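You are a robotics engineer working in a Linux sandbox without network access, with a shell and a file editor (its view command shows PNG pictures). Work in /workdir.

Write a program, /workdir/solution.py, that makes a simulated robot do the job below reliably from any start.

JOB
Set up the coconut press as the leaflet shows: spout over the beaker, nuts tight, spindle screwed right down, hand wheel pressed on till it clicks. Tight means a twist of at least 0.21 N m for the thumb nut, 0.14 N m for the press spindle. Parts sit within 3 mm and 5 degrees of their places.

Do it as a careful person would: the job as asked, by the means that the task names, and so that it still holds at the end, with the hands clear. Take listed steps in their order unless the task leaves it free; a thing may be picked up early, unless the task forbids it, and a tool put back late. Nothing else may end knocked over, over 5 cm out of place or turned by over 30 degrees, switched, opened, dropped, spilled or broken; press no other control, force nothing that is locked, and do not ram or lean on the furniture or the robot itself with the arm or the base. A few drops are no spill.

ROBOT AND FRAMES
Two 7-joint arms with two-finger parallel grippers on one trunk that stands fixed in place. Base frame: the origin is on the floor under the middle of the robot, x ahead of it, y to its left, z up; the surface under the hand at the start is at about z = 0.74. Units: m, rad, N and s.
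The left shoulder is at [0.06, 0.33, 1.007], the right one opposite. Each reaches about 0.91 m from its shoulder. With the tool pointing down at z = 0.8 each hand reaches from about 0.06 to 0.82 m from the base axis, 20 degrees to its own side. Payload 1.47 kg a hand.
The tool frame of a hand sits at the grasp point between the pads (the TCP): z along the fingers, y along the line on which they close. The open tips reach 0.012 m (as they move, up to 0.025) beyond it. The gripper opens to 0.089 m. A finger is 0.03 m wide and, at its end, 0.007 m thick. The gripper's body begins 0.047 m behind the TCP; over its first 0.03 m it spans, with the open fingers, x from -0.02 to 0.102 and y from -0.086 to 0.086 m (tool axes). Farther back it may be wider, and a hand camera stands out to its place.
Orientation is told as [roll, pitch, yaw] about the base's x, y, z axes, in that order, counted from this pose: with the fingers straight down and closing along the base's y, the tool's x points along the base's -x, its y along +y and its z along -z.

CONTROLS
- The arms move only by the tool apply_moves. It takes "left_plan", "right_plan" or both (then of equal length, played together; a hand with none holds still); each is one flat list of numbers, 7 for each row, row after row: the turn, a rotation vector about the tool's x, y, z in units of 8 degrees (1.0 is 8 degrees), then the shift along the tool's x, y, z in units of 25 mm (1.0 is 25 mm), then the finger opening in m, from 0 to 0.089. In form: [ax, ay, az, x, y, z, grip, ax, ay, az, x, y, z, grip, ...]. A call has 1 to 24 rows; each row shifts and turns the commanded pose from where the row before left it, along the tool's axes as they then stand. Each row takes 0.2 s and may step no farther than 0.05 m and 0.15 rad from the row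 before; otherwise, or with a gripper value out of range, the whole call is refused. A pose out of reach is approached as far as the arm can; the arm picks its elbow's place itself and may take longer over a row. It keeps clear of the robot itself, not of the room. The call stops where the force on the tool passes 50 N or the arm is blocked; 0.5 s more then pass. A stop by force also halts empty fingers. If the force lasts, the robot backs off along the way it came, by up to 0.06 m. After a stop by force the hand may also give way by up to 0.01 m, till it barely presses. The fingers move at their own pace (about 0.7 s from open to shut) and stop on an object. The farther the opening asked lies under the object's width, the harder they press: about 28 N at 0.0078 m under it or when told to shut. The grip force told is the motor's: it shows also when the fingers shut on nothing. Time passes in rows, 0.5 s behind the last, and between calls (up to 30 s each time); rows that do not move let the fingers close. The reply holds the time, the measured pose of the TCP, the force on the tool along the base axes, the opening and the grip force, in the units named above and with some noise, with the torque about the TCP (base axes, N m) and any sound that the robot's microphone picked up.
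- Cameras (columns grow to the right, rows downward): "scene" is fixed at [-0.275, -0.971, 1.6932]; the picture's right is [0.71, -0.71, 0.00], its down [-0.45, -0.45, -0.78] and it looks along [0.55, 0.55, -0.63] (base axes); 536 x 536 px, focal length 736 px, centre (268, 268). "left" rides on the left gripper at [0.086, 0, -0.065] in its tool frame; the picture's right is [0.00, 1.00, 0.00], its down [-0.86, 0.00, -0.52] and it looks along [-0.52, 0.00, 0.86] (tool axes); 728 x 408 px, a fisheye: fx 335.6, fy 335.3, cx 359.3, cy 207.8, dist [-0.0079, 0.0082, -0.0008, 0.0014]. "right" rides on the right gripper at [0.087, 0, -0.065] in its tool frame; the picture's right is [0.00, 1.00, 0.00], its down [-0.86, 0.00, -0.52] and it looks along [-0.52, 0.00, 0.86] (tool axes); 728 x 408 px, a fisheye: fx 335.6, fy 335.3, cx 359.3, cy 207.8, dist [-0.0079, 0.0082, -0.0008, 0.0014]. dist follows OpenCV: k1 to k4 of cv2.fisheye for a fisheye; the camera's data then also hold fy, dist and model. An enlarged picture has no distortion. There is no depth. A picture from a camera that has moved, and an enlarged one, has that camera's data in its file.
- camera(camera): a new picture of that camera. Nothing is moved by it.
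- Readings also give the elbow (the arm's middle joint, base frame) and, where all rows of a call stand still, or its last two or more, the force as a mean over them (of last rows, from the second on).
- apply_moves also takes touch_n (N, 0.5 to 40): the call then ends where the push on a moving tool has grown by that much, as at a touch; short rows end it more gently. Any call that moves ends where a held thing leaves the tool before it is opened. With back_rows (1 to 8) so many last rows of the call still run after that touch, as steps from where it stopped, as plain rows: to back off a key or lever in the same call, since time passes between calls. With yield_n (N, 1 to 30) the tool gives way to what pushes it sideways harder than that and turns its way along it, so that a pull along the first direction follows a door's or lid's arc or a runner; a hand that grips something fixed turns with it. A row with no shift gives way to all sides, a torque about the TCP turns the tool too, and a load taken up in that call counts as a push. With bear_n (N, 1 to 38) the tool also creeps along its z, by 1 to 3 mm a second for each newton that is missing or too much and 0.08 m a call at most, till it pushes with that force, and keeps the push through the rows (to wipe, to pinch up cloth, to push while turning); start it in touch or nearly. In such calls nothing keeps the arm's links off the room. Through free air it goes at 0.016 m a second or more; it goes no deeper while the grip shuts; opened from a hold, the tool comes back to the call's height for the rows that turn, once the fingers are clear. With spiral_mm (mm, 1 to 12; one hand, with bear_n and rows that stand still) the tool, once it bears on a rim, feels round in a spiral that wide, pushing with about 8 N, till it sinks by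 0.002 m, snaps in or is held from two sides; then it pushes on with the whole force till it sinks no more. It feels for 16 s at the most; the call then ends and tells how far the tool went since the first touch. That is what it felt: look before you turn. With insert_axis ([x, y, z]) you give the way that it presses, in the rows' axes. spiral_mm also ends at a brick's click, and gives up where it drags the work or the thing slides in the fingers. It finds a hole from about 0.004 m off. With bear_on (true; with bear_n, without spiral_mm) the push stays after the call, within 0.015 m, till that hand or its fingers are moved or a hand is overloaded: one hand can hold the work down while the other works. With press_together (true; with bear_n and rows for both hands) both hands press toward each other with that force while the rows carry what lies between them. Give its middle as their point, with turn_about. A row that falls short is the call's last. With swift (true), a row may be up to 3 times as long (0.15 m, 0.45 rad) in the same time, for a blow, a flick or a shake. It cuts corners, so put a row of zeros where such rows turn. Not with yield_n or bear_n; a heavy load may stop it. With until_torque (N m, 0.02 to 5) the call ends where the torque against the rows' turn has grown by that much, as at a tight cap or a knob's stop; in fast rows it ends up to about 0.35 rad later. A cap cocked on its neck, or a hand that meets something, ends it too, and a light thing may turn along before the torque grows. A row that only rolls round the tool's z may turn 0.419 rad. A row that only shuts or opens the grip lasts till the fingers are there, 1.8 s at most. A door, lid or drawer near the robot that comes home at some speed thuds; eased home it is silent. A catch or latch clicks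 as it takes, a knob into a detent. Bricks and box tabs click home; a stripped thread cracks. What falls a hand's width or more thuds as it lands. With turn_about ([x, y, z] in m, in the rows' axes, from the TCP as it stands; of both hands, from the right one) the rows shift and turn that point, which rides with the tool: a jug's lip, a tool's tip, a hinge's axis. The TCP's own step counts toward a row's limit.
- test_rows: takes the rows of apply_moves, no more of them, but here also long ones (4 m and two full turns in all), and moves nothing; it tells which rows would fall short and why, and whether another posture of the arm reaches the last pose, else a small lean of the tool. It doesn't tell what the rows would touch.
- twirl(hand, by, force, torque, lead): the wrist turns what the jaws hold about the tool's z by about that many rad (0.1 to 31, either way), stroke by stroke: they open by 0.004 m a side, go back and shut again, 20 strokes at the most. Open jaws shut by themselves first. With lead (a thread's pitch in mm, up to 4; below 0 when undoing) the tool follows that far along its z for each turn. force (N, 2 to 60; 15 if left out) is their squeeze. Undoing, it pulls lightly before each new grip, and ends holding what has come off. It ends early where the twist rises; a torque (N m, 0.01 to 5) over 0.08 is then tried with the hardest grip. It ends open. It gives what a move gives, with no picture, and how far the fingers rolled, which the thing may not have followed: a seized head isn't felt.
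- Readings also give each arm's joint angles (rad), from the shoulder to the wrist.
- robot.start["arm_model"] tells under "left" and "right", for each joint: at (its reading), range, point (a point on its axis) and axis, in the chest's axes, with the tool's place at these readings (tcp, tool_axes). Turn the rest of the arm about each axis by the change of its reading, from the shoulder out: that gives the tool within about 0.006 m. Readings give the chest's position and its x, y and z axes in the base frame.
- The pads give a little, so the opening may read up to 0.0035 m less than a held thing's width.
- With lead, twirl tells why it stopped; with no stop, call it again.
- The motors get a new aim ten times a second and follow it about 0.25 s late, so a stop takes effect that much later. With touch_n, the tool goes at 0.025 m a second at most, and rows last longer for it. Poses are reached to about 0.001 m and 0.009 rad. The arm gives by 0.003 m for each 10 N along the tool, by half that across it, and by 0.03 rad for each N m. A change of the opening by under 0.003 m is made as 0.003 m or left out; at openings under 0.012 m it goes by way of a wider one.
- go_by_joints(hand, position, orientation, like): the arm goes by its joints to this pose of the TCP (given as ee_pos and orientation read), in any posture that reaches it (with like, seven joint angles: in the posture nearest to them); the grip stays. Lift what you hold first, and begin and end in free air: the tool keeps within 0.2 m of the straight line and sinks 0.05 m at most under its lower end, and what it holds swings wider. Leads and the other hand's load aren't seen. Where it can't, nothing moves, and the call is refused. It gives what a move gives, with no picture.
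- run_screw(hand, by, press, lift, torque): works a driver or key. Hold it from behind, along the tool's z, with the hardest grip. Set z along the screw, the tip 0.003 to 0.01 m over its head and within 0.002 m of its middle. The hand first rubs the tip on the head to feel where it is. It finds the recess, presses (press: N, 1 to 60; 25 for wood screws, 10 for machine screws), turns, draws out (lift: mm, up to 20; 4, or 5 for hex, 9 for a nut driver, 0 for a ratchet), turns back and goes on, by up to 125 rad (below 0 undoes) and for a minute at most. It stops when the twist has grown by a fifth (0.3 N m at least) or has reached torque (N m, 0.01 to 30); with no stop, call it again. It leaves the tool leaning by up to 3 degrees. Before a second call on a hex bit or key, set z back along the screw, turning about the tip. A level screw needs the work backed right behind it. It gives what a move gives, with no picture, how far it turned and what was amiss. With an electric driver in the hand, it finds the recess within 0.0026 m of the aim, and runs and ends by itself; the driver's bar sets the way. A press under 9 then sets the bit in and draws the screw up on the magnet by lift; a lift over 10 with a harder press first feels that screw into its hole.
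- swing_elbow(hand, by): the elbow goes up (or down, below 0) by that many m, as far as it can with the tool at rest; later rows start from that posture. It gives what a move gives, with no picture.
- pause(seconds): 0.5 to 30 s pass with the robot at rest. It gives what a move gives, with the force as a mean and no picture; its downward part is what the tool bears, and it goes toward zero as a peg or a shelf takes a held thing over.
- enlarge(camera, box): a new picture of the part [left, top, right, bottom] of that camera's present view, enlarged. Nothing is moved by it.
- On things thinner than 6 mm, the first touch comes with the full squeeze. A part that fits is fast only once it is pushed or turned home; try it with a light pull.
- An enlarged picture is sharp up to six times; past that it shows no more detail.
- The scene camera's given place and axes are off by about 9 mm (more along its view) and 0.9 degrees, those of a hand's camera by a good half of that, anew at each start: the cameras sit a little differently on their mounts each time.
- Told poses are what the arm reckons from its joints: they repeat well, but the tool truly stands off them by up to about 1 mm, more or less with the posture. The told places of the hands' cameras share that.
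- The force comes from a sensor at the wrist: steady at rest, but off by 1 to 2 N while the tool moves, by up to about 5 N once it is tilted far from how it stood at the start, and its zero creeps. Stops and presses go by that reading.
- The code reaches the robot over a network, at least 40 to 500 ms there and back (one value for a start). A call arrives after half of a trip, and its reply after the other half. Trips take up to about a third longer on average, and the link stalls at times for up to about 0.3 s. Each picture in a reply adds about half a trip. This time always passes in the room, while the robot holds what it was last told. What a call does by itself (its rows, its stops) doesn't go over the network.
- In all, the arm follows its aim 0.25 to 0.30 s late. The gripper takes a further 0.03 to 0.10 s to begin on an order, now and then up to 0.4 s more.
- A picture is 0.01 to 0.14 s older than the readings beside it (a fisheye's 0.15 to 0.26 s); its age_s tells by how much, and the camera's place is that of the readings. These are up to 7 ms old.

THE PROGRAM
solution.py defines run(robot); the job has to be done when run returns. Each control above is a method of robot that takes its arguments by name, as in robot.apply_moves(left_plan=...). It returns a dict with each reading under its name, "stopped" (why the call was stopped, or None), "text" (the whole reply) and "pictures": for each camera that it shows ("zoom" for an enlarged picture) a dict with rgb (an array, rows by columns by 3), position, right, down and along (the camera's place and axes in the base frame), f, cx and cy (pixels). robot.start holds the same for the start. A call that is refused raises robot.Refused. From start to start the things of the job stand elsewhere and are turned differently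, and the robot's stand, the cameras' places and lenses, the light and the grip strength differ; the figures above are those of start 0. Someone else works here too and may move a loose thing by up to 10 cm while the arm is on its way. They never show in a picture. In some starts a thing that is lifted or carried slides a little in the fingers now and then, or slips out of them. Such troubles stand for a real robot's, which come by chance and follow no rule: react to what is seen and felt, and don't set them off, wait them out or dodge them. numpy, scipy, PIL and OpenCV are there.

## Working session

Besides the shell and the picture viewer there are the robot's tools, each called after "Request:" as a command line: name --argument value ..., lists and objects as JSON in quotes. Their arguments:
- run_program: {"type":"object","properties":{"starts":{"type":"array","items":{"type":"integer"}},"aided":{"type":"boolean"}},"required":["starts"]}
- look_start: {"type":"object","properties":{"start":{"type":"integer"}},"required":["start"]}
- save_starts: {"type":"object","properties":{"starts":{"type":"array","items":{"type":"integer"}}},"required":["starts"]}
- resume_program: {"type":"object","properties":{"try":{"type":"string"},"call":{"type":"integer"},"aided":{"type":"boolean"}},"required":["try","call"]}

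Start 0 reads:
time_s: 0.0
left_ee_pos: [0.462, -0.0168, 1.0744]
left_orientation: [0.0, 0.002, 0.0]
left_force: [0.0, 0.0, 0.0]
left_moment: [0.0, 0.0, 0.0]
left_finger_gap: 0.0888
left_finger_force: 0.1
left_joint angles: [0.553, 0.188, 0.182, 1.504, -0.033, 1.452, -2.407]
left_elbow: [0.1448, 0.266, 1.2851]
right_ee_pos: [0.4077, -0.4944, 1.0631]
right_orientation: [0.0, 0.0, 0.0]
right_force: [0.0, 0.0, 0.0]
right_moment: [0.0, 0.0, 0.0]
right_finger_gap: 0.0888
right_finger_force: 0.2
right_joint angles: [-1.178, -0.405, 0.602, 2.084, 0.227, 1.401, 2.487]
right_elbow: [0.0592, -0.2489, 1.293]
chest position: [-0.0001, 0.0001, 1.0069]
chest axes: [[1.0, 0.0, 0.0], [0.0, 1.0, 0.0], [0.0, 0.0, 1.0]]
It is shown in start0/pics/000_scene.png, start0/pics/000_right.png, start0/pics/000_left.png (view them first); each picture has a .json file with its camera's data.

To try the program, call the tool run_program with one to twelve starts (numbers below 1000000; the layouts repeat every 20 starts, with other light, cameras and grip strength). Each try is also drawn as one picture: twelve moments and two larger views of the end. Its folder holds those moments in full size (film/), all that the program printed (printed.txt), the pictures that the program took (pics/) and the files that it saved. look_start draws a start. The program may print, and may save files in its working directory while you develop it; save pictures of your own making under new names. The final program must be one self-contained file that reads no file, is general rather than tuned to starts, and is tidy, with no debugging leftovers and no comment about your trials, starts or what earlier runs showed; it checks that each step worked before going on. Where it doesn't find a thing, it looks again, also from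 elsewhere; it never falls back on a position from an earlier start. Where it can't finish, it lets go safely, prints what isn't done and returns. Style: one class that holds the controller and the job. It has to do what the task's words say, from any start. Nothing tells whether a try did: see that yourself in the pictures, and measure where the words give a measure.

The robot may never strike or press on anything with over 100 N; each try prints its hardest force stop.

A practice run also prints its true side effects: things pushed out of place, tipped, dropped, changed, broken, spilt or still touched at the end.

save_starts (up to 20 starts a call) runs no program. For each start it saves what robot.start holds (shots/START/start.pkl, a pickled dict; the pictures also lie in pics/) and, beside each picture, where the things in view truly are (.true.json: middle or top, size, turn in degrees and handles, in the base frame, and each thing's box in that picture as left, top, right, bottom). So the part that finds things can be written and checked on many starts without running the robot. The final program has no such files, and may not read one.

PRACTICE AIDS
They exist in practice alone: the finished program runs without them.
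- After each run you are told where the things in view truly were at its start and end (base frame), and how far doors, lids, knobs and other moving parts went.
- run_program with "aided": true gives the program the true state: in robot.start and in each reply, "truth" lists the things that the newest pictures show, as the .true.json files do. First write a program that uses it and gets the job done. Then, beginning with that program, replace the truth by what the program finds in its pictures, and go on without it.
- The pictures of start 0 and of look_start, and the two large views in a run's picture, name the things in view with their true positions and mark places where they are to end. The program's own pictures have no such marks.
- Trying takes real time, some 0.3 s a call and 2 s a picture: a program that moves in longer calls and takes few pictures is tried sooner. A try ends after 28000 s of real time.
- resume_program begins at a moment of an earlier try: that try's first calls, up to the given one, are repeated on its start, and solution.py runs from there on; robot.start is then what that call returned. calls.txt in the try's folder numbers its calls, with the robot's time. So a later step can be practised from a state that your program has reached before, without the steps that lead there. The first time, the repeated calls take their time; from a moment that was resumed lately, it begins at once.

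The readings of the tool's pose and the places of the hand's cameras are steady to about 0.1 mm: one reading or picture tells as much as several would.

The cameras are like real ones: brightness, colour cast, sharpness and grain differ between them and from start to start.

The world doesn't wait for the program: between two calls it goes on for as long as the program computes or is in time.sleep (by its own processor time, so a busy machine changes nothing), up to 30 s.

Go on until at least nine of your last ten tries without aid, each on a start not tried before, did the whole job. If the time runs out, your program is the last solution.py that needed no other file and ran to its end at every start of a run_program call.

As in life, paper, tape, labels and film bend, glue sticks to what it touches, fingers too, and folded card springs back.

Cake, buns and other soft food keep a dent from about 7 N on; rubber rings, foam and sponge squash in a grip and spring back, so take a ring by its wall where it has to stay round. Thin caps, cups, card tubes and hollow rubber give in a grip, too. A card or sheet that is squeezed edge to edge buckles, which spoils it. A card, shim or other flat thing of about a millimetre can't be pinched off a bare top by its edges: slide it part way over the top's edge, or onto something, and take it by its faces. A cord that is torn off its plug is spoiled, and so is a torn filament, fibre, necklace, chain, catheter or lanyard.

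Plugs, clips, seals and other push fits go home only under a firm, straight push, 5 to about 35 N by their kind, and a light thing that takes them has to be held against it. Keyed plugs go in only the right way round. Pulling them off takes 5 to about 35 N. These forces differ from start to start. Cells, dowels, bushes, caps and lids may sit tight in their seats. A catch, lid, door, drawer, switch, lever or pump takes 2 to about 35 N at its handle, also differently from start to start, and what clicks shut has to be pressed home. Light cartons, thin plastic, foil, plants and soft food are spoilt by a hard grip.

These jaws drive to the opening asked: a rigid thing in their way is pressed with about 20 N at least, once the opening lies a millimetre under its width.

```bash
cd /workdir; ls -laR . | head -50; cat start0/pics/*.json
```

```text
.:
total 16
drwxr-xr-x  4 agent agent 4096 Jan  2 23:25 .
drwxr-xr-x 22 root  root  4096 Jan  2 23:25 ..
drwxr-xr-x  2 agent agent 4096 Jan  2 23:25 pics
drwxr-xr-x  3 agent agent 4096 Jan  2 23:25 start0

./pics:
total 8
drwxr-xr-x 2 agent agent 4096 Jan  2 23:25 .
drwxr-xr-x 4 agent agent 4096 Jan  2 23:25 ..

./start0:
total 12
drwxr-xr-x 3 agent agent 4096 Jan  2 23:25 .
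drwxr-xr-x 4 agent agent 4096 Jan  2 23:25 ..
drwxr-xr-x 2 agent agent 4096 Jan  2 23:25 pics

./start0/pics:
total 1260
drwxr-xr-x 2 agent agent   4096 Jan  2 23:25 .
drwxr-xr-x 3 agent agent   4096 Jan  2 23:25 ..
-rw-r--r-- 1 agent agent    271 Jan  1  1970 000_left.json
-rw-r--r-- 1 agent agent 397302 Jan  1  1970 000_left.png
-rw-r--r-- 1 agent agent    275 Jan  1  1970 000_right.json
-rw-r--r-- 1 agent agent 473990 Jan  1  1970 000_right.png
-rw-r--r-- 1 agent agent    197 Jan  1  1970 000_scene.json
-rw-r--r-- 1 agent agent 396433 Jan  1  1970 000_scene.png
{"position": [0.3748, -0.0177, 1.1391], "right": [-0.0013, 1.0, -0.001], "down": [0.8563, 0.0016, 0.5165], "along": [0.5165, -0.0, -0.8563], "f": 335.6, "cx": 359.3, "cy": 207.8, "fy": 335.3, "dist": [-0.0079, 0.0082, -0.0008, 0.0014], "model": "fisheye", "age_s": 0.197}{"position": [0.3221, -0.4943, 1.1283], "right": [-0.0016, 1.0, -0.0015], "down": [0.8557, 0.0021, 0.5175], "along": [0.5175, -0.0003, -0.8557], "f": 335.6, "cx": 359.3, "cy": 207.8, "fy": 335.3, "dist": [-0.0079, 0.0082, -0.0008, 0.0014], "model": "fisheye", "age_s": 0.227}{"position": [-0.275, -0.971, 1.6932], "right": [0.7076, -0.7066, 0.0], "down": [-0.445, -0.4457, -0.7767], "along": [0.5488, 0.5496, -0.6298], "f": 736.3, "cx": 268.0, "cy": 268.0, "age_s": 0.049}
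```

View /workdir/start0/pics/000_scene.png

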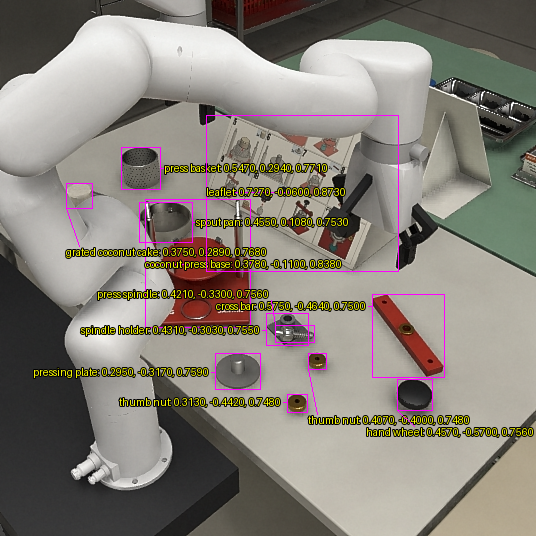

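View /workdir/start0/pics/000_right.png

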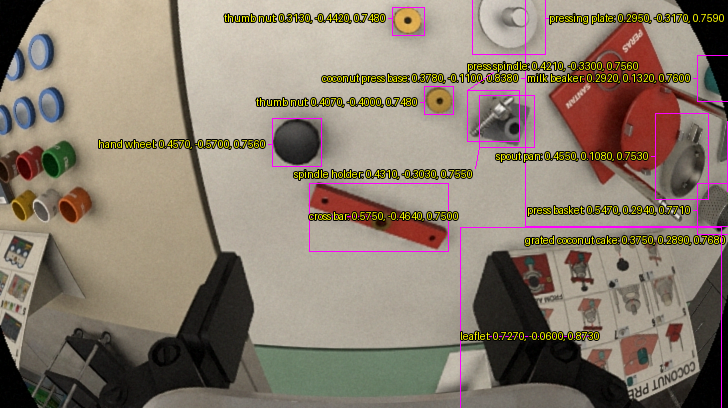

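View /workdir/start0/pics/000_left.png

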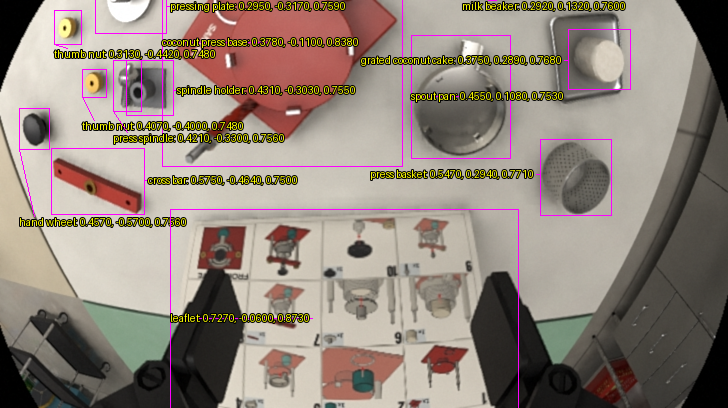

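Request:
save_starts --starts '[0,1,2,3,4,5,6,7,8,9,10,11,12,13,14,15,16,17,18,19]'

```text
shots/0: start.pkl, pics/000_scene.true.json, pics/000_right.true.json, pics/000_left.true.json
shots/1: start.pkl, pics/000_scene.true.json, pics/000_right.true.json, pics/000_left.true.json
shots/2: start.pkl, pics/000_scene.true.json, pics/000_right.true.json, pics/000_left.true.json
shots/3: start.pkl, pics/000_scene.true.json, pics/000_right.true.json, pics/000_left.true.json
shots/4: start.pkl, pics/000_scene.true.json, pics/000_right.true.json, pics/000_left.true.json
shots/5: start.pkl, pics/000_scene.true.json, pics/000_right.true.json, pics/000_left.true.json
shots/6: start.pkl, pics/000_scene.true.json, pics/000_right.true.json, pics/000_left.true.json
shots/7: start.pkl, pics/000_scene.true.json, pics/000_right.true.json, pics/000_left.true.json
shots/8: start.pkl, pics/000_scene.true.json, pics/000_right.true.json, pics/000_left.true.json
shots/9: start.pkl, pics/000_scene.true.json, pics/000_right.true.json, pics/000_left.true.json
shots/10: start.pkl, pics/000_scene.true.json, pics/000_right.true.json, pics/000_left.true.json
shots/11: start.pkl, pics/000_scene.true.json, pics/000_right.true.json, pics/000_left.true.json
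shots/12: start.pkl, pics/000_scene.true.json, pics/000_right.true.json, pics/000_left.true.json
shots/13: start.pkl, pics/000_scene.true.json, pics/000_right.true.json, pics/000_left.true.json
shots/14: start.pkl, pics/000_scene.true.json, pics/000_right.true.json, pics/000_left.true.json
shots/15: start.pkl, pics/000_scene.true.json, pics/000_right.true.json, pics/000_left.true.json
shots/16: start.pkl, pics/000_scene.true.json, pics/000_right.true.json, pics/000_left.true.json
shots/17: start.pkl, pics/000_scene.true.json, pics/000_right.true.json, pics/000_left.true.json
shots/18: start.pkl, pics/000_scene.true.json, pics/000_right.true.json, pics/000_left.true.json
shots/19: start.pkl, pics/000_scene.true.json, pics/000_right.true.json, pics/000_left.true.json
```

```bash
cd /workdir; ls -R shots | head -30; cat shots/0/pics/*scene*.true.json; nproc; free -g; python3 -c "import cv2,scipy,numpy,sys;print(cv2.__version__,scipy.__version__,numpy.__version__,sys.version)"; pip list 2>/dev/null
```

```text
shots:
0
1
10
11
12
13
14
15
16
17
18
19
2
3
4
5
6
7
8
9

shots/0:
pics
start.pkl

shots/0/pics:
000_left.json
000_left.png
000_left.true.json
{"time_s": 0.0, "things": [{"name": "coconut press base", "centre": [0.378, -0.11, 0.838], "size": [0.2, 0.193, 0.196], "yaw": -42.0, "tilt": 0, "foot_top_z": [0.74, 0.936], "box": [145, 199, 250, 327]}, {"name": "milk beaker", "centre": [0.292, 0.132, 0.76], "size": [0.05, 0.05, 0.041], "yaw": -101.0, "tilt": 0, "foot_top_z": [0.74, 0.781]}, {"name": "spout pan", "centre": [0.455, 0.108, 0.753], "size": [0.112, 0.142, 0.026], "yaw": -96.0, "tilt": 0, "foot_top_z": [0.74, 0.766], "box": [139, 202, 192, 242]}, {"name": "press basket", "centre": [0.547, 0.294, 0.771], "size": [0.086, 0.086, 0.062], "yaw": 39.0, "tilt": 0, "foot_top_z":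 [0.74, 0.802], "box": [121, 147, 160, 189]}, {"name": "grated coconut cake", "centre": [0.375, 0.289, 0.768], "size": [0.055, 0.054, 0.048], "yaw": -73.0, "tilt": 0, "foot_top_z": [0.744, 0.792], "box": [66, 183, 92, 208]}, {"name": "pressing plate", "centre": [0.295, -0.317, 0.759], "size": [0.078, 0.078, 0.038], "yaw": 149.0, "tilt": 0, "foot_top_z": [0.74, 0.778], "box": [215, 353, 260, 389]}, {"name": "cross bar", "centre": [0.575, -0.464, 0.75], "size": [0.2, 0.032, 0.021], "yaw": 68.0, "tilt": 0, "foot_top_z": [0.74, 0.761], "box": [372, 294, 444, 377]}, {"name": "thumb nut", "centre": [0.313, -0.442, 0.748], "size": [0.03, 0.03, 0.016], "yaw": 169.0, "tilt": 0, "foot_top_z": [0.74, 0.756], "box": [287, 394, 307, 412]}, {"name": "thumb nut", "centre": [0.407, -0.4, 0.748], "size": [0.03, 0.03, 0.016], "yaw": 8.0, "tilt": 0, "foot_top_z": [0.74, 0.756], "box": [308, 353, 326, 369]}, {"name": "press spindle", "centre": [0.421, -0.33, 0.756], "size": [0.027, 0.027, 0.073], "yaw": -33.0, "tilt": 74, "foot_top_z": [0.733, 0.78], "box": [275, 325, 314, 342]}, {"name": "hand wheel", "centre": [0.457, -0.57, 0.756], "size": [0.056, 0.056, 0.032], "yaw": 25.0, "tilt": 0, "foot_top_z": [0.74, 0.772], "box": [397, 379, 432, 410]}, {"name": "leaflet", "centre": [0.727, -0.06, 0.873], "size": [0.42, 0.193, 0.265], "yaw": -86.0, "tilt": 0, "foot_top_z": [0.74, 1.005], "box": [206, 115, 398, 271]}, {"name": "spindle holder", "centre": [0.431, -0.303, 0.755], "size": [0.056, 0.056, 0.03], "yaw": -100.0, "tilt": 0, "foot_top_z": [0.74, 0.77], "box": [266, 313, 308, 345]}]}2
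               total        used        free      shared  buff/cache   available
Mem:               3           0           3           0           0           3
Swap:              0           0           0
4.12.0 1.16.1 2.3.5 3.13.15 (main, Aug  5 2026, 12:25:43) [GCC 15.3.0]
```

```bash
cd /workdir; cat > t.py <<'E'
import json,glob,pickle
for s in range(20):
    T={}
    for c in ['scene','left','right']:
        for t in json.load(open(f'shots/{s}/pics/000_{c}.true.json'))['things']:
            T[(t['name'],tuple(t['centre']))]=t
    d=pickle.load(open(f'shots/{s}/start.pkl','rb'))
    print('---',s,d['left_ee_pos'],d['right_ee_pos'],d['chest position'])
    for k,t in sorted(T.items()):
        print('  ',t['name'],t['centre'],t['size'],t['yaw'],t['tilt'],t['foot_top_z'],{a:b for a,b in t.items() if a not in('name','centre','size','yaw','tilt','foot_top_z','box')} or '')
print(d.keys()); print(d['text']); print(d['arm_model'])
E
python3 t.py
```

```text
--- 0 [0.462, -0.0168, 1.0744] [0.4077, -0.4944, 1.0631] [-0.0001, 0.0001, 1.0069]
   coconut press base [0.378, -0.11, 0.838] [0.2, 0.193, 0.196] -42.0 0 [0.74, 0.936] 
   cross bar [0.575, -0.464, 0.75] [0.2, 0.032, 0.021] 68.0 0 [0.74, 0.761] 
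   grated coconut cake [0.375, 0.289, 0.768] [0.055, 0.054, 0.048] -73.0 0 [0.744, 0.792] 
   hand wheel [0.457, -0.57, 0.756] [0.056, 0.056, 0.032] 25.0 0 [0.74, 0.772] 
   leaflet [0.727, -0.06, 0.873] [0.42, 0.193, 0.265] -86.0 0 [0.74, 1.005] 
   milk beaker [0.292, 0.132, 0.76] [0.05, 0.05, 0.041] -101.0 0 [0.74, 0.781] 
   press basket [0.547, 0.294, 0.771] [0.086, 0.086, 0.062] 39.0 0 [0.74, 0.802] 
   press spindle [0.421, -0.33, 0.756] [0.027, 0.027, 0.073] -33.0 74 [0.733, 0.78] 
   pressing plate [0.295, -0.317, 0.759] [0.078, 0.078, 0.038] 149.0 0 [0.74, 0.778] 
   spindle holder [0.431, -0.303, 0.755] [0.056, 0.056, 0.03] -100.0 0 [0.74, 0.77] 
   spout pan [0.455, 0.108, 0.753] [0.112, 0.142, 0.026] -96.0 0 [0.74, 0.766] 
   thumb nut [0.313, -0.442, 0.748] [0.03, 0.03, 0.016] 169.0 0 [0.74, 0.756] 
   thumb nut [0.407, -0.4, 0.748] [0.03, 0.03, 0.016] 8.0 0 [0.74, 0.756] 
--- 1 [0.3759, 0.1099, 1.1007] [0.5796, -0.2837, 0.9979] [-0.0002, 0.0001, 1.0071]
   coconut press base [0.497, 0.034, 0.838] [0.2, 0.193, 0.196] -84.0 0 [0.74, 0.936] 
   cross bar [0.548, -0.291, 0.75] [0.2, 0.032, 0.021] 60.0 0 [0.74, 0.761] 
   grated coconut cake [0.326, 0.392, 0.768] [0.055, 0.054, 0.048] -93.0 0 [0.744, 0.792] 
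   hand wheel [0.394, -0.33, 0.756] [0.056, 0.056, 0.032] -144.0 0 [0.74, 0.772] 
   leaflet [0.736, -0.035, 0.873] [0.42, 0.193, 0.265] -91.0 0 [0.74, 1.005] 
   milk beaker [0.295, 0.129, 0.76] [0.05, 0.05, 0.041] 32.0 0 [0.74, 0.781] 
   press basket [0.525, 0.417, 0.771] [0.086, 0.086, 0.062] -145.0 0 [0.74, 0.802] 
   press spindle [0.33, -0.021, 0.752] [0.027, 0.027, 0.073] -116.0 81 [0.733, 0.772] 
   pressing plate [0.302, -0.145, 0.759] [0.078, 0.078, 0.038] 150.0 0 [0.74, 0.778] 
   spindle holder [0.425, -0.21, 0.755] [0.056, 0.056, 0.03] -90.0 0 [0.74, 0.77] 
   spout pan [0.477, 0.237, 0.753] [0.112, 0.142, 0.026] -70.0 0 [0.74, 0.766] 
   thumb nut [0.307, -0.437, 0.748] [0.03, 0.03, 0.016] 38.0 0 [0.74, 0.756] 
   thumb nut [0.332, -0.252, 0.748] [0.03, 0.03, 0.016] -173.0 0 [0.74, 0.756] 
--- 2 [0.3815, 0.0892, 1.0684] [0.3799, -0.2643, 1.1076] [0.0001, 0.0001, 1.007]
   coconut dish [0.339, 0.358, 0.745] [0.12, 0.12, 0.01] -83.0 0 [0.74, 0.75] 
   coconut press base [0.401, 0.006, 0.838] [0.2, 0.193, 0.196] 104.0 0 [0.74, 0.936] 
   cross bar [0.567, -0.134, 0.75] [0.2, 0.032, 0.021] 93.0 0 [0.74, 0.761] 
   grated coconut cake [0.339, 0.358, 0.768] [0.055, 0.054, 0.048] -83.0 0 [0.744, 0.792] 
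   hand wheel [0.454, -0.4, 0.756] [0.056, 0.056, 0.032] -32.0 0 [0.74, 0.772] 
   leaflet [0.728, 0.021, 0.873] [0.42, 0.193, 0.265] -83.0 0 [0.74, 1.005] 
   milk beaker [0.331, 0.232, 0.76] [0.05, 0.05, 0.041] -166.0 0 [0.74, 0.781] 
   press basket [0.485, 0.445, 0.771] [0.086, 0.086, 0.062] -172.0 0 [0.74, 0.802] 
   press spindle [0.482, -0.205, 0.752] [0.027, 0.027, 0.073] -76.0 82 [0.73, 0.774] 
   pressing plate [0.34, -0.312, 0.759] [0.078, 0.078, 0.038] -170.0 0 [0.74, 0.778] 
   spindle holder [0.425, -0.21, 0.755] [0.056, 0.056, 0.03] -90.0 0 [0.74, 0.77] 
   spout pan [0.505, 0.271, 0.753] [0.112, 0.142, 0.026] -18.0 0 [0.74, 0.766] 
   thumb nut [0.248, -0.192, 0.748] [0.03, 0.03, 0.016] -66.0 0 [0.74, 0.756] 
   thumb nut [0.303, -0.446, 0.748] [0.03, 0.03, 0.016] 24.0 0 [0.74, 0.756] 
--- 3 [0.4459, 0.1237, 1.0001] [0.4684, -0.3221, 1.0516] [0.0001, 0.0, 1.0069]
   coconut dish [0.525, 0.357, 0.745] [0.12, 0.12, 0.01] -80.0 0 [0.74, 0.75] 
   coconut press base [0.598, -0.03, 0.838] [0.2, 0.193, 0.196] -180.0 0 [0.74, 0.936] 
   cross bar [0.75, -0.375, 0.75] [0.2, 0.032, 0.021] -147.0 0 [0.74, 0.761] 
   grated coconut cake [0.525, 0.357, 0.768] [0.055, 0.054, 0.048] -80.0 0 [0.744, 0.792] 
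   hand wheel [0.368, -0.182, 0.756] [0.056, 0.056, 0.032] -41.0 0 [0.74, 0.772] 
   milk beaker [0.378, 0.148, 0.76] [0.05, 0.05, 0.041] 92.0 0 [0.74, 0.781] 
   press basket [0.672, 0.443, 0.771] [0.086, 0.086, 0.062] 109.0 0 [0.74, 0.802] 
   press spindle [0.572, -0.182, 0.752] [0.027, 0.027, 0.073] 16.0 81 [0.733, 0.772] 
   pressing plate [0.417, 0.015, 0.759] [0.078, 0.078, 0.038] -124.0 0 [0.74, 0.778] 
   spindle holder [0.525, -0.26, 0.755] [0.056, 0.056, 0.03] -90.0 0 [0.74, 0.77] 
   spout pan [0.568, 0.196, 0.753] [0.112, 0.142, 0.026] 98.0 0 [0.74, 0.766] 
   thumb nut [0.463, -0.363, 0.748] [0.03, 0.03, 0.016] 110.0 0 [0.74, 0.756] 
   thumb nut [0.524, -0.458, 0.748] [0.03, 0.03, 0.016] -48.0 0 [0.74, 0.756] 
--- 4 [0.4608, 0.0453, 1.0447] [0.4293, -0.409, 1.0353] [-0.0, 0.0001, 1.007]
   coconut dish [0.367, 0.275, 0.745] [0.12, 0.12, 0.01] -100.0 0 [0.74, 0.75] 
   coconut press base [0.509, -0.066, 0.838] [0.2, 0.193, 0.196] 79.0 0 [0.74, 0.936] 
   cross bar [0.745, -0.332, 0.75] [0.2, 0.032, 0.021] 19.0 0 [0.74, 0.761] 
   grated coconut cake [0.367, 0.275, 0.768] [0.055, 0.054, 0.048] -100.0 0 [0.744, 0.792] 
   hand wheel [0.463, -0.476, 0.756] [0.056, 0.056, 0.032] 26.0 0 [0.74, 0.772] 
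   leaflet [0.787, 0.028, 0.873] [0.42, 0.193, 0.265] -87.0 0 [0.74, 1.005] 
   milk beaker [0.369, 0.141, 0.76] [0.05, 0.05, 0.041] -9.0 0 [0.74, 0.781] 
   press basket [0.551, 0.345, 0.771] [0.086, 0.086, 0.062] 91.0 0 [0.74, 0.802] 
   press spindle [0.569, -0.345, 0.752] [0.027, 0.027, 0.073] -15.0 81 [0.733, 0.772] 
   pressing plate [0.335, 0.023, 0.759] [0.078, 0.078, 0.038] 7.0 0 [0.74, 0.778] 
   spindle holder [0.475, -0.26, 0.755] [0.056, 0.056, 0.03] -90.0 0 [0.74, 0.77] 
   spout pan [0.558, 0.164, 0.753] [0.112, 0.142, 0.026] -110.0 0 [0.74, 0.766] 
   thumb nut [0.334, -0.459, 0.748] [0.03, 0.03, 0.016] -55.0 0 [0.74, 0.756] 
   thumb nut [0.409, -0.293, 0.748] [0.03, 0.03, 0.016] -152.0 0 [0.74, 0.756] 
--- 5 [0.4291, 0.1732, 1.0133] [0.4419, -0.14, 0.9982] [0.0, 0.0, 1.0071]
   coconut dish [0.41, 0.448, 0.745] [0.12, 0.12, 0.01] -63.0 0 [0.74, 0.75] 
   coconut press base [0.55, 0.128, 0.838] [0.2, 0.193, 0.196] 56.0 0 [0.74, 0.936] 
   cross bar [0.729, -0.223, 0.75] [0.2, 0.032, 0.021] -169.0 0 [0.74, 0.761] 
   grated coconut cake [0.41, 0.448, 0.768] [0.055, 0.054, 0.048] -63.0 0 [0.744, 0.792] 
   hand wheel [0.555, -0.309, 0.756] [0.056, 0.056, 0.032] 38.0 0 [0.74, 0.772] 
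   leaflet [0.84, 0.219, 0.873] [0.42, 0.193, 0.265] -90.0 0 [0.74, 1.005] 
   milk beaker [0.364, 0.026, 0.76] [0.05, 0.05, 0.041] -134.0 0 [0.74, 0.781] 
   press basket [0.677, 0.534, 0.771] [0.086, 0.086, 0.062] 118.0 0 [0.74, 0.802] 
   press spindle [0.595, -0.095, 0.752] [0.027, 0.027, 0.073] 100.0 81 [0.733, 0.772] 
   pressing plate [0.392, -0.083, 0.759] [0.078, 0.078, 0.038] -169.0 0 [0.74, 0.778] 
   spindle holder [0.525, -0.11, 0.755] [0.056, 0.056, 0.03] -90.0 0 [0.74, 0.77] 
   spout pan [0.649, 0.346, 0.753] [0.112, 0.142, 0.026] -88.0 0 [0.74, 0.766] 
   thumb nut [0.357, -0.186, 0.748] [0.03, 0.03, 0.016] 175.0 0 [0.74, 0.756] 
   thumb nut [0.435, -0.336, 0.748] [0.03, 0.03, 0.016] -158.0 0 [0.74, 0.756] 
--- 6 [0.4467, 0.1201, 1.0352] [0.3868, -0.2536, 1.1067] [0.0, -0.0001, 1.0072]
   coconut dish [0.449, 0.288, 0.745] [0.12, 0.12, 0.01] -102.0 0 [0.74, 0.75] 
   coconut press base [0.542, -0.057, 0.838] [0.2, 0.193, 0.196] -98.0 0 [0.74, 0.936] 
   cross bar [0.664, -0.331, 0.75] [0.2, 0.032, 0.021] -86.0 0 [0.74, 0.761] 
   grated coconut cake [0.449, 0.288, 0.768] [0.055, 0.054, 0.048] -102.0 0 [0.744, 0.792] 
   hand wheel [0.568, -0.364, 0.756] [0.056, 0.056, 0.032] 91.0 0 [0.74, 0.772] 
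   leaflet [0.841, 0.081, 0.873] [0.42, 0.193, 0.265] -90.0 0 [0.74, 1.005] 
   milk beaker [0.487, 0.14, 0.76] [0.05, 0.05, 0.041] 157.0 0 [0.74, 0.781] 
   press basket [0.602, 0.29, 0.771] [0.086, 0.086, 0.062] 62.0 0 [0.74, 0.802] 
   press spindle [0.497, -0.179, 0.752] [0.027, 0.027, 0.073] 176.0 81 [0.733, 0.772] 
   pressing plate [0.367, -0.134, 0.759] [0.078, 0.078, 0.038] -166.0 0 [0.74, 0.778] 
   spindle holder [0.525, -0.26, 0.755] [0.056, 0.056, 0.03] -90.0 0 [0.74, 0.77] 
   spout pan [0.636, 0.142, 0.753] [0.112, 0.142, 0.026] 103.0 0 [0.74, 0.766] 
   thumb nut [0.403, -0.425, 0.748] [0.03, 0.03, 0.016] 113.0 0 [0.74, 0.756] 
   thumb nut [0.436, -0.329, 0.748] [0.03, 0.03, 0.016] 152.0 0 [0.74, 0.756] 
--- 7 [0.4646, 0.264, 1.0245] [0.4192, -0.1959, 1.072] [0.0, -0.0, 1.007]
   coconut dish [0.303, 0.426, 0.745] [0.12, 0.12, 0.01] -86.0 0 [0.74, 0.75] 
   coconut press base [0.493, 0.111, 0.838] [0.2, 0.193, 0.196] 3.0 0 [0.74, 0.936] 
   cross bar [0.54, -0.251, 0.75] [0.2, 0.032, 0.021] 98.0 0 [0.74, 0.761] 
   grated coconut cake [0.303, 0.426, 0.768] [0.055, 0.054, 0.048] -86.0 0 [0.744, 0.792] 
   hand wheel [0.441, -0.27, 0.756] [0.056, 0.056, 0.032] 127.0 0 [0.74, 0.772] 
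   leaflet [0.74, 0.179, 0.873] [0.42, 0.193, 0.265] -89.0 0 [0.74, 1.005] 
   milk beaker [0.339, 0.258, 0.76] [0.05, 0.05, 0.041] 111.0 0 [0.74, 0.781] 
   press basket [0.502, 0.535, 0.771] [0.086, 0.086, 0.062] -83.0 0 [0.74, 0.802] 
   press spindle [0.319, -0.096, 0.752] [0.027, 0.027, 0.073] -31.0 81 [0.733, 0.772] 
   pressing plate [0.284, 0.163, 0.759] [0.078, 0.078, 0.038] -4.0 0 [0.74, 0.778] 
   spindle holder [0.425, -0.16, 0.755] [0.056, 0.056, 0.03] -90.0 0 [0.74, 0.77] 
   spout pan [0.484, 0.31, 0.753] [0.112, 0.142, 0.026] -70.0 0 [0.74, 0.766] 
   thumb nut [0.304, -0.244, 0.748] [0.03, 0.03, 0.016] -87.0 0 [0.74, 0.756] 
   thumb nut [0.333, -0.295, 0.748] [0.03, 0.03, 0.016] 88.0 0 [0.74, 0.756] 
--- 8 [0.4606, 0.0476, 0.9765] [0.38, -0.2643, 1.0597] [0.0, 0.0001, 1.007]
   coconut dish [0.355, 0.322, 0.745] [0.12, 0.12, 0.01] -97.0 0 [0.74, 0.75] 
   coconut press base [0.481, -0.046, 0.838] [0.2, 0.193, 0.196] -88.0 0 [0.74, 0.936] 
   cross bar [0.564, -0.285, 0.75] [0.2, 0.032, 0.021] -97.0 0 [0.74, 0.761] 
   grated coconut cake [0.355, 0.322, 0.768] [0.055, 0.054, 0.048] -97.0 0 [0.744, 0.792] 
   hand wheel [0.452, -0.461, 0.756] [0.056, 0.056, 0.032] 175.0 0 [0.74, 0.772] 
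   leaflet [0.79, -0.024, 0.873] [0.42, 0.193, 0.265] -85.0 0 [0.74, 1.005] 
   milk beaker [0.348, 0.127, 0.76] [0.05, 0.05, 0.041] 135.0 0 [0.74, 0.781] 
   press basket [0.546, 0.384, 0.771] [0.086, 0.086, 0.062] -147.0 0 [0.74, 0.802] 
   press spindle [0.419, -0.32, 0.752] [0.027, 0.027, 0.073] -113.0 81 [0.733, 0.772] 
   pressing plate [0.324, -0.251, 0.759] [0.078, 0.078, 0.038] -117.0 0 [0.74, 0.778] 
   spindle holder [0.475, -0.26, 0.755] [0.056, 0.056, 0.03] -90.0 0 [0.74, 0.77] 
   spout pan [0.558, 0.181, 0.753] [0.112, 0.142, 0.026] -89.0 0 [0.74, 0.766] 
   thumb nut [0.292, -0.509, 0.748] [0.03, 0.03, 0.016] -68.0 0 [0.74, 0.756] 
   thumb nut [0.341, -0.431, 0.748] [0.03, 0.03, 0.016] 44.0 0 [0.74, 0.756] 
--- 9 [0.4278, 0.177, 1.0431] [0.4316, -0.1679, 1.0338] [0.0002, -0.0001, 1.007]
   coconut dish [0.435, 0.491, 0.745] [0.12, 0.12, 0.01] -63.0 0 [0.74, 0.75] 
   coconut press base [0.406, 0.087, 0.838] [0.2, 0.193, 0.196] 87.0 0 [0.74, 0.936] 
   cross bar [0.582, -0.282, 0.75] [0.2, 0.032, 0.021] -81.0 0 [0.74, 0.761] 
   grated coconut cake [0.435, 0.491, 0.768] [0.055, 0.054, 0.048] -63.0 0 [0.744, 0.792] 
   hand wheel [0.474, -0.312, 0.756] [0.056, 0.056, 0.032] -149.0 0 [0.74, 0.772] 
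   milk beaker [0.366, 0.258, 0.76] [0.05, 0.05, 0.041] -14.0 0 [0.74, 0.781] 
   press basket [0.757, 0.391, 0.771] [0.086, 0.086, 0.062] 138.0 0 [0.74, 0.802] 
   press spindle [0.386, -0.095, 0.752] [0.027, 0.027, 0.073] 107.0 81 [0.733, 0.772] 
   pressing plate [0.597, 0.084, 0.759] [0.078, 0.078, 0.038] 141.0 0 [0.74, 0.778] 
   spindle holder [0.525, -0.11, 0.755] [0.056, 0.056, 0.03] -90.0 0 [0.74, 0.77] 
   spout pan [0.584, 0.323, 0.753] [0.112, 0.142, 0.026] -98.0 0 [0.74, 0.766] 
   thumb nut [0.369, -0.253, 0.748] [0.03, 0.03, 0.016] 151.0 0 [0.74, 0.756] 
   thumb nut [0.465, -0.176, 0.748] [0.03, 0.03, 0.016] -109.0 0 [0.74, 0.756] 
--- 10 [0.4383, 0.1484, 1.0084] [0.4358, -0.1556, 1.03] [0.0002, -0.0, 1.0069]
   coconut dish [0.418, 0.387, 0.745] [0.12, 0.12, 0.01] -99.0 0 [0.74, 0.75] 
   coconut press base [0.545, 0.026, 0.838] [0.2, 0.193, 0.196] -13.0 0 [0.74, 0.936] 
   cross bar [0.634, -0.359, 0.75] [0.2, 0.032, 0.021] -5.0 0 [0.74, 0.761] 
   grated coconut cake [0.418, 0.387, 0.768] [0.055, 0.054, 0.048] -99.0 0 [0.744, 0.792] 
   hand wheel [0.643, -0.271, 0.756] [0.056, 0.056, 0.032] 84.0 0 [0.74, 0.772] 
   leaflet [0.8, 0.135, 0.873] [0.42, 0.193, 0.265] -88.0 0 [0.74, 1.005] 
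   milk beaker [0.555, 0.194, 0.76] [0.05, 0.05, 0.041] 169.0 0 [0.74, 0.781] 
   press basket [0.439, 0.537, 0.771] [0.086, 0.086, 0.062] -113.0 0 [0.74, 0.802] 
   press spindle [0.381, -0.145, 0.752] [0.027, 0.027, 0.073] 125.0 81 [0.733, 0.772] 
   pressing plate [0.333, 0.09, 0.759] [0.078, 0.078, 0.038] -69.0 0 [0.74, 0.778] 
   spindle holder [0.525, -0.16, 0.755] [0.056, 0.056, 0.03] -90.0 0 [0.74, 0.77] 
   spout pan [0.595, 0.333, 0.753] [0.112, 0.142, 0.026] -169.0 0 [0.74, 0.766] 
   thumb nut [0.371, -0.304, 0.748] [0.03, 0.03, 0.016] 57.0 0 [0.74, 0.756] 
   thumb nut [0.458, -0.272, 0.748] [0.03, 0.03, 0.016] 125.0 0 [0.74, 0.756] 
--- 11 [0.4442, 0.1315, 1.0579] [0.3959, -0.239, 1.0809] [0.0001, 0.0001, 1.007]
   coconut dish [0.406, 0.387, 0.745] [0.12, 0.12, 0.01] -110.0 0 [0.74, 0.75] 
   coconut press base [0.546, -0.001, 0.838] [0.2, 0.193, 0.196] -95.0 0 [0.74, 0.936] 
   cross bar [0.577, -0.146, 0.75] [0.2, 0.032, 0.021] 177.0 0 [0.74, 0.761] 
   grated coconut cake [0.406, 0.387, 0.768] [0.055, 0.054, 0.048] -110.0 0 [0.744, 0.792] 
   hand wheel [0.53, -0.332, 0.756] [0.056, 0.056, 0.032] 133.0 0 [0.74, 0.772] 
   milk beaker [0.393, 0.074, 0.76] [0.05, 0.05, 0.041] -172.0 0 [0.74, 0.781] 
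   press basket [0.639, 0.361, 0.771] [0.086, 0.086, 0.062] -86.0 0 [0.74, 0.802] 
   press spindle [0.432, -0.301, 0.752] [0.027, 0.027, 0.073] 109.0 81 [0.733, 0.772] 
   pressing plate [0.656, -0.248, 0.759] [0.078, 0.078, 0.038] -109.0 0 [0.74, 0.778] 
   spindle holder [0.525, -0.21, 0.755] [0.056, 0.056, 0.03] -90.0 0 [0.74, 0.77] 
   spout pan [0.616, 0.211, 0.753] [0.112, 0.142, 0.026] -59.0 0 [0.74, 0.766] 
   thumb nut [0.377, -0.354, 0.748] [0.03, 0.03, 0.016] 174.0 0 [0.74, 0.756] 
   thumb nut [0.386, -0.2, 0.748] [0.03, 0.03, 0.016] -4.0 0 [0.74, 0.756] 
--- 12 [0.3786, 0.0991, 1.0949] [0.3638, -0.1448, 1.0906] [-0.0, 0.0001, 1.007]
   coconut press base [0.457, 0.026, 0.838] [0.2, 0.193, 0.196] -10.0 0 [0.74, 0.936] 
   cross bar [0.608, -0.293, 0.75] [0.2, 0.032, 0.021] -63.0 0 [0.74, 0.761] 
   grated coconut cake [0.376, 0.42, 0.768] [0.055, 0.054, 0.048] -91.0 0 [0.744, 0.792] 
   hand wheel [0.499, -0.281, 0.756] [0.056, 0.056, 0.032] -98.0 0 [0.74, 0.772] 
   milk beaker [0.399, 0.264, 0.76] [0.05, 0.05, 0.041] 97.0 0 [0.74, 0.781] 
   press basket [0.561, 0.47, 0.771] [0.086, 0.086, 0.062] 47.0 0 [0.74, 0.802] 
   press spindle [0.493, -0.171, 0.756] [0.027, 0.027, 0.073] -70.0 74 [0.73, 0.782] 
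   pressing plate [0.352, -0.176, 0.759] [0.078, 0.078, 0.038] -90.0 0 [0.74, 0.778] 
   spindle holder [0.507, -0.146, 0.755] [0.056, 0.056, 0.03] -84.0 0 [0.74, 0.77] 
   spout pan [0.558, 0.294, 0.753] [0.112, 0.142, 0.026] -117.0 0 [0.74, 0.766] 
   thumb nut [0.365, -0.293, 0.748] [0.03, 0.03, 0.016] 86.0 0 [0.74, 0.756] 
   thumb nut [0.366, -0.4, 0.748] [0.03, 0.03, 0.016] -33.0 0 [0.74, 0.756] 
--- 13 [0.3855, 0.0681, 1.0923] [0.4603, -0.4463, 1.0516] [-0.0001, -0.0, 1.0071]
   coconut dish [0.313, 0.329, 0.745] [0.12, 0.12, 0.01] -102.0 0 [0.74, 0.75] 
   coconut press base [0.438, -0.04, 0.838] [0.2, 0.193, 0.196] -90.0 0 [0.74, 0.936] 
   cross bar [0.558, -0.376, 0.75] [0.2, 0.032, 0.021] -147.0 0 [0.74, 0.761] 
   grated coconut cake [0.313, 0.329, 0.768] [0.055, 0.054, 0.048] -102.0 0 [0.744, 0.792] 
   hand wheel [0.379, -0.471, 0.756] [0.056, 0.056, 0.032] 60.0 0 [0.74, 0.772] 
   milk beaker [0.259, 0.173, 0.76] [0.05, 0.05, 0.041] 61.0 0 [0.74, 0.781] 
   press basket [0.596, 0.308, 0.771] [0.086, 0.086, 0.062] -73.0 0 [0.74, 0.802] 
   press spindle [0.403, -0.181, 0.752] [0.027, 0.027, 0.073] 66.0 81 [0.731, 0.774] 
   pressing plate [0.272, -0.167, 0.759] [0.078, 0.078, 0.038] 82.0 0 [0.74, 0.778] 
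   spindle holder [0.439, -0.252, 0.755] [0.056, 0.056, 0.03] -93.0 0 [0.74, 0.77] 
   spout pan [0.401, 0.157, 0.753] [0.112, 0.142, 0.026] 108.0 0 [0.74, 0.766] 
   thumb nut [0.294, -0.359, 0.748] [0.03, 0.03, 0.016] -28.0 0 [0.74, 0.756] 
   thumb nut [0.296, -0.296, 0.748] [0.03, 0.03, 0.016] -80.0 0 [0.74, 0.756] 
--- 14 [0.3686, 0.1326, 1.0847] [0.3997, -0.2334, 1.051] [-0.0001, -0.0, 1.0071]
   coconut press base [0.478, 0.042, 0.838] [0.2, 0.193, 0.196] 44.0 0 [0.74, 0.936] 
   cross bar [0.637, -0.306, 0.75] [0.2, 0.032, 0.021] 134.0 0 [0.74, 0.761] 
   grated coconut cake [0.4, 0.45, 0.768] [0.055, 0.054, 0.048] -66.0 0 [0.744, 0.792] 
   hand wheel [0.432, -0.358, 0.756] [0.056, 0.056, 0.032] -155.0 0 [0.74, 0.772] 
   milk beaker [0.333, 0.256, 0.76] [0.05, 0.05, 0.041] -179.0 0 [0.74, 0.781] 
   press basket [0.619, 0.477, 0.771] [0.086, 0.086, 0.062] 83.0 0 [0.74, 0.802] 
   press spindle [0.493, -0.287, 0.752] [0.027, 0.027, 0.073] 1.0 81 [0.733, 0.772] 
   pressing plate [0.334, -0.451, 0.759] [0.078, 0.078, 0.038] -9.0 0 [0.74, 0.778] 
   spindle holder [0.475, -0.16, 0.755] [0.056, 0.056, 0.03] -90.0 0 [0.74, 0.77] 
   spout pan [0.501, 0.278, 0.753] [0.112, 0.142, 0.026] -93.0 0 [0.74, 0.766] 
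   thumb nut [0.36, -0.294, 0.748] [0.03, 0.03, 0.016] -116.0 0 [0.74, 0.756] 
   thumb nut [0.377, -0.213, 0.748] [0.03, 0.03, 0.016] 144.0 0 [0.74, 0.756] 
--- 15 [0.4388, 0.1464, 1.0173] [0.4092, -0.2912, 1.1078] [0.0001, -0.0002, 1.0069]
   coconut dish [0.411, 0.324, 0.745] [0.12, 0.12, 0.01] -80.0 0 [0.74, 0.75] 
   coconut press base [0.507, 0.014, 0.838] [0.2, 0.193, 0.196] -102.0 0 [0.74, 0.936] 
   cross bar [0.754, -0.342, 0.75] [0.2, 0.032, 0.021] 21.0 0 [0.74, 0.761] 
   grated coconut cake [0.411, 0.324, 0.768] [0.055, 0.054, 0.048] -80.0 0 [0.744, 0.792] 
   hand wheel [0.518, -0.365, 0.756] [0.056, 0.056, 0.032] -24.0 0 [0.74, 0.772] 
   leaflet [0.781, 0.008, 0.873] [0.42, 0.193, 0.265] -91.0 0 [0.74, 1.005] 
   milk beaker [0.424, 0.199, 0.76] [0.05, 0.05, 0.041] 81.0 0 [0.74, 0.781] 
   press basket [0.636, 0.393, 0.771] [0.086, 0.086, 0.062] -67.0 0 [0.74, 0.802] 
   press spindle [0.527, -0.106, 0.752] [0.027, 0.027, 0.073] -106.0 81 [0.729, 0.776] 
   pressing plate [0.418, -0.177, 0.759] [0.078, 0.078, 0.038] 176.0 0 [0.74, 0.778] 
   spindle holder [0.556, -0.187, 0.755] [0.056, 0.056, 0.03] -74.0 0 [0.74, 0.77] 
   spout pan [0.585, 0.255, 0.753] [0.112, 0.142, 0.026] -92.0 0 [0.74, 0.766] 
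   thumb nut [0.354, -0.413, 0.748] [0.03, 0.03, 0.016] -149.0 0 [0.74, 0.756] 
   thumb nut [0.355, -0.278, 0.748] [0.03, 0.03, 0.016] -99.0 0 [0.74, 0.756] 
--- 16 [0.4543, 0.0903, 1.0418] [0.4226, -0.1881, 1.0178] [0.0, -0.0, 1.007]
   coconut dish [0.531, 0.254, 0.745] [0.12, 0.12, 0.01] -84.0 0 [0.74, 0.75] 
   coconut press base [0.599, 0.025, 0.838] [0.2, 0.193, 0.196] -27.0 0 [0.74, 0.936] 
   cross bar [0.776, -0.303, 0.75] [0.2, 0.032, 0.021] -132.0 0 [0.74, 0.761] 
   grated coconut cake [0.531, 0.254, 0.768] [0.055, 0.054, 0.048] -84.0 0 [0.744, 0.792] 
   hand wheel [0.505, -0.299, 0.756] [0.056, 0.056, 0.032] 38.0 0 [0.74, 0.772] 
   milk beaker [0.411, 0.14, 0.76] [0.05, 0.05, 0.041] -97.0 0 [0.74, 0.781] 
   press basket [0.713, 0.447, 0.771] [0.086, 0.086, 0.062] 3.0 0 [0.74, 0.802] 
   press spindle [0.619, -0.14, 0.752] [0.027, 0.027, 0.073] 153.0 81 [0.733, 0.772] 
   pressing plate [0.403, -0.139, 0.759] [0.078, 0.078, 0.038] -84.0 0 [0.74, 0.778] 
   spindle holder [0.575, -0.21, 0.755] [0.056, 0.056, 0.03] -90.0 0 [0.74, 0.77] 
   spout pan [0.669, 0.246, 0.753] [0.112, 0.142, 0.026] 180.0 0 [0.74, 0.766] 
   thumb nut [0.432, -0.319, 0.748] [0.03, 0.03, 0.016] 79.0 0 [0.74, 0.756] 
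   thumb nut [0.519, -0.439, 0.748] [0.03, 0.03, 0.016] 127.0 0 [0.74, 0.756] 
--- 17 [0.3895, 0.0393, 1.0707] [0.4296, -0.2804, 1.0271] [0.0001, -0.0001, 1.007]
   coconut dish [0.298, 0.243, 0.745] [0.12, 0.12, 0.01] -93.0 0 [0.74, 0.75] 
   coconut press base [0.491, -0.024, 0.838] [0.2, 0.193, 0.196] -3.0 0 [0.74, 0.936] 
   cross bar [0.571, -0.257, 0.75] [0.2, 0.032, 0.021] 163.0 0 [0.74, 0.761] 
   grated coconut cake [0.298, 0.243, 0.768] [0.055, 0.054, 0.048] -93.0 0 [0.744, 0.792] 
   hand wheel [0.528, -0.433, 0.756] [0.056, 0.056, 0.032] 139.0 0 [0.74, 0.772] 
   leaflet [0.751, 0.032, 0.873] [0.42, 0.193, 0.265] -86.0 0 [0.74, 1.005] 
   milk beaker [0.263, 0.104, 0.76] [0.05, 0.05, 0.041] 144.0 0 [0.74, 0.781] 
   press basket [0.567, 0.38, 0.771] [0.086, 0.086, 0.062] -155.0 0 [0.74, 0.802] 
   press spindle [0.393, -0.264, 0.753] [0.027, 0.027, 0.073] 66.0 88 [0.733, 0.773] 
   pressing plate [0.257, -0.027, 0.759] [0.078, 0.078, 0.038] -79.0 0 [0.74, 0.778] 
   spindle holder [0.418, -0.303, 0.755] [0.056, 0.056, 0.03] -101.0 0 [0.74, 0.77] 
   spout pan [0.502, 0.186, 0.753] [0.112, 0.142, 0.026] -95.0 0 [0.74, 0.766] 
   thumb nut [0.259, -0.382, 0.748] [0.03, 0.03, 0.016] -45.0 0 [0.74, 0.756] 
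   thumb nut [0.427, -0.534, 0.748] [0.03, 0.03, 0.016] 93.0 0 [0.74, 0.756] 
--- 18 [0.4648, 0.1694, 1.0316] [0.4378, -0.1524, 1.0533] [-0.0, 0.0, 1.007]
   coconut dish [0.427, 0.294, 0.745] [0.12, 0.12, 0.01] -88.0 0 [0.74, 0.75] 
   coconut press base [0.552, 0.055, 0.838] [0.2, 0.193, 0.196] -62.0 0 [0.74, 0.936] 
   cross bar [0.649, -0.208, 0.75] [0.2, 0.032, 0.021] 110.0 0 [0.74, 0.761] 
   grated coconut cake [0.427, 0.294, 0.768] [0.055, 0.054, 0.048] -88.0 0 [0.744, 0.792] 
   hand wheel [0.543, -0.297, 0.756] [0.056, 0.056, 0.032] -59.0 0 [0.74, 0.772] 
   leaflet [0.849, 0.04, 0.873] [0.42, 0.193, 0.265] -82.0 0 [0.74, 1.005] 
   milk beaker [0.351, 0.047, 0.76] [0.05, 0.05, 0.041] 114.0 0 [0.74, 0.781] 
   press basket [0.72, 0.421, 0.771] [0.086, 0.086, 0.062] 11.0 0 [0.74, 0.802] 
   press spindle [0.543, -0.105, 0.752] [0.027, 0.027, 0.073] -95.0 81 [0.729, 0.776] 
   pressing plate [0.372, -0.155, 0.759] [0.078, 0.078, 0.038] -110.0 0 [0.74, 0.778] 
   spindle holder [0.492, -0.157, 0.755] [0.056, 0.056, 0.03] -58.0 0 [0.74, 0.77] 
   spout pan [0.607, 0.286, 0.753] [0.112, 0.142, 0.026] -88.0 0 [0.74, 0.766] 
   thumb nut [0.374, -0.264, 0.748] [0.03, 0.03, 0.016] 143.0 0 [0.74, 0.756] 
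   thumb nut [0.446, -0.308, 0.748] [0.03, 0.03, 0.016] -46.0 0 [0.74, 0.756] 
--- 19 [0.4489, 0.112, 1.0541] [0.4074, -0.2187, 1.0458] [0.0001, 0.0002, 1.0071]
   coconut dish [0.407, 0.272, 0.745] [0.12, 0.12, 0.01] -109.0 0 [0.74, 0.75] 
   coconut press base [0.573, 0.007, 0.838] [0.2, 0.193, 0.196] 167.0 0 [0.74, 0.936] 
   cross bar [0.68, -0.27, 0.75] [0.2, 0.032, 0.021] 106.0 0 [0.74, 0.761] 
   grated coconut cake [0.407, 0.272, 0.768] [0.055, 0.054, 0.048] -109.0 0 [0.744, 0.792] 
   hand wheel [0.491, -0.385, 0.756] [0.056, 0.056, 0.032] -99.0 0 [0.74, 0.772] 
   leaflet [0.812, 0.073, 0.873] [0.42, 0.193, 0.265] -90.0 0 [0.74, 1.005] 
   milk beaker [0.39, 0.122, 0.76] [0.05, 0.05, 0.041] 125.0 0 [0.74, 0.781] 
   press basket [0.724, 0.391, 0.771] [0.086, 0.086, 0.062] 158.0 0 [0.74, 0.802] 
   press spindle [0.525, -0.161, 0.752] [0.027, 0.027, 0.073] -20.0 81 [0.733, 0.772] 
   pressing plate [0.387, -0.193, 0.759] [0.078, 0.078, 0.038] -179.0 0 [0.74, 0.778] 
   spindle holder [0.525, -0.21, 0.755] [0.056, 0.056, 0.03] -90.0 0 [0.74, 0.77] 
   spout pan [0.596, 0.221, 0.753] [0.112, 0.142, 0.026] 4.0 0 [0.74, 0.766] 
   thumb nut [0.385, -0.378, 0.748] [0.03, 0.03, 0.016] -106.0 0 [0.74, 0.756] 
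   thumb nut [0.42, -0.288, 0.748] [0.03, 0.03, 0.016] 65.0 0 [0.74, 0.756] 
dict_keys(['stopped', 'text', 'time_s', 'left_ee_pos', 'left_orientation', 'left_force', 'left_moment', 'left_finger_gap', 'left_finger_force', 'left_joint angles', 'left_elbow', 'right_ee_pos', 'right_orientation', 'right_force', 'right_moment', 'right_finger_gap', 'right_finger_force', 'right_joint angles', 'right_elbow', 'chest position', 'chest axes', 'pictures', 'arm_model'])
time_s: 0.0
left_ee_pos: [0.4489, 0.112, 1.0541]
left_orientation: [0.0, 0.0, 0.0]
left_force: [0.0, 0.0, 0.0]
left_moment: [0.0, 0.0, 0.0]
left_finger_gap: 0.0887
left_finger_force: 0.1
left_joint angles: [0.476, -0.113, 0.031, 1.916, 0.003, 1.34, -2.634]
left_elbow: [0.076, 0.32, 1.304]
right_ee_pos: [0.4074, -0.2187, 1.0458]
right_orientation: [0.0, 0.0, 0.0]
right_force: [0.0, 0.0, 0.0]
right_moment: [0.0, 0.0, 0.0]
right_finger_gap: 0.0887
right_finger_force: 0.0
right_joint angles: [1.367, -0.625, -0.803, 2.173, -0.436, 1.445, -2.414]
right_elbow: [0.068, -0.476, 1.2659]
chest position: [0.0001, 0.0002, 1.0071]
chest axes: [[1.0, -0.0002, 0.0], [0.0002, 1.0, 0.0], [0.0, 0.0, 1.0]]
{'left': {'at': [0.47613, -0.11432, 0.03176, 1.91637, 0.00419, 1.33954, -2.6344], 'range': [[-3.05433, 3.05433], [-2.02458, 2.05949], [-3.05433, 3.05433], [-0.05236, 3.15905], [-3.05433, 3.05433], [-1.65806, 3.10669], [-3.05433, 3.05433]], 'point': [[0.06, 0.33, 0.0], [0.06, 0.33, 0.0], [0.0303, 0.3453, 0.2911], [0.0759, 0.3199, 0.2971], [0.3827, 0.1492, 0.294], [0.3827, 0.1492, 0.294], [0.4491, 0.1123, 0.1969]], 'axis': [[0.0, 0.0, -1.0], [0.4584, 0.8887, 0.0], [0.1013, -0.0523, -0.9935], [0.4863, 0.8738, 0.0036], [-0.8509, 0.4726, 0.2294], [0.4854, 0.8743, -0.0005], [0.0004, 0.0003, 1.0]], 'slides': [False, False, False, False, False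, False, False], 'tcp': [0.4491, 0.1122, 0.0471], 'tool_axes': [[-1.0, -0.0003, 0.0004], [-0.0003, 1.0, -0.0003], [-0.0004, -0.0003, -1.0]]}, 'right': {'at': [1.36677, -0.62413, -0.8025, 2.17346, -0.43703, 1.44496, -2.41449], 'range': [[-3.05433, 3.05433], [-2.02458, 2.05949], [-3.05433, 3.05433], [-0.05236, 3.15905], [-3.05433, 3.05433], [-1.65806, 3.10669], [-3.05433, 3.05433]], 'point': [[0.06, -0.33, 0.0], [0.06, -0.33, 0.0], [0.0253, -0.4977, 0.2378], [0.0683, -0.4763, 0.2591], [0.3506, -0.2692, 0.2857], [0.3506, -0.2692, 0.2857], [0.4074, -0.2187, 0.1887]], 'axis': [[0.0, 0.0, 1.0], [-0.9793, 0.2026, 0.0], [-0.1184, -0.5722, 0.8115], [-0.5622, 0.7123, 0.4202], [0.7414, 0.6593, -0.1255], [-0.6645, 0.7473, 0.0002], [-0.0002, 0.0002, -1.0]], 'slides': [False, False, False, False, False, False, False], 'tcp': [0.4073, -0.2187, 0.0389], 'tool_axes': [[-1.0, 0.0003, 0.0002], [0.0003, 1.0, 0.0002], [-0.0002, 0.0002, -1.0]]}}
```

```bash
cd /workdir; python3 -c "
from PIL import Image
W=Image.new('RGB',(536*3,536*2))
for i in range(6): W.paste(Image.open(f'shots/{i+1}/pics/000_scene.png'),(536*(i%3),536*(i//3)))
W.save('m.png')"
```

```text
(no output)
```

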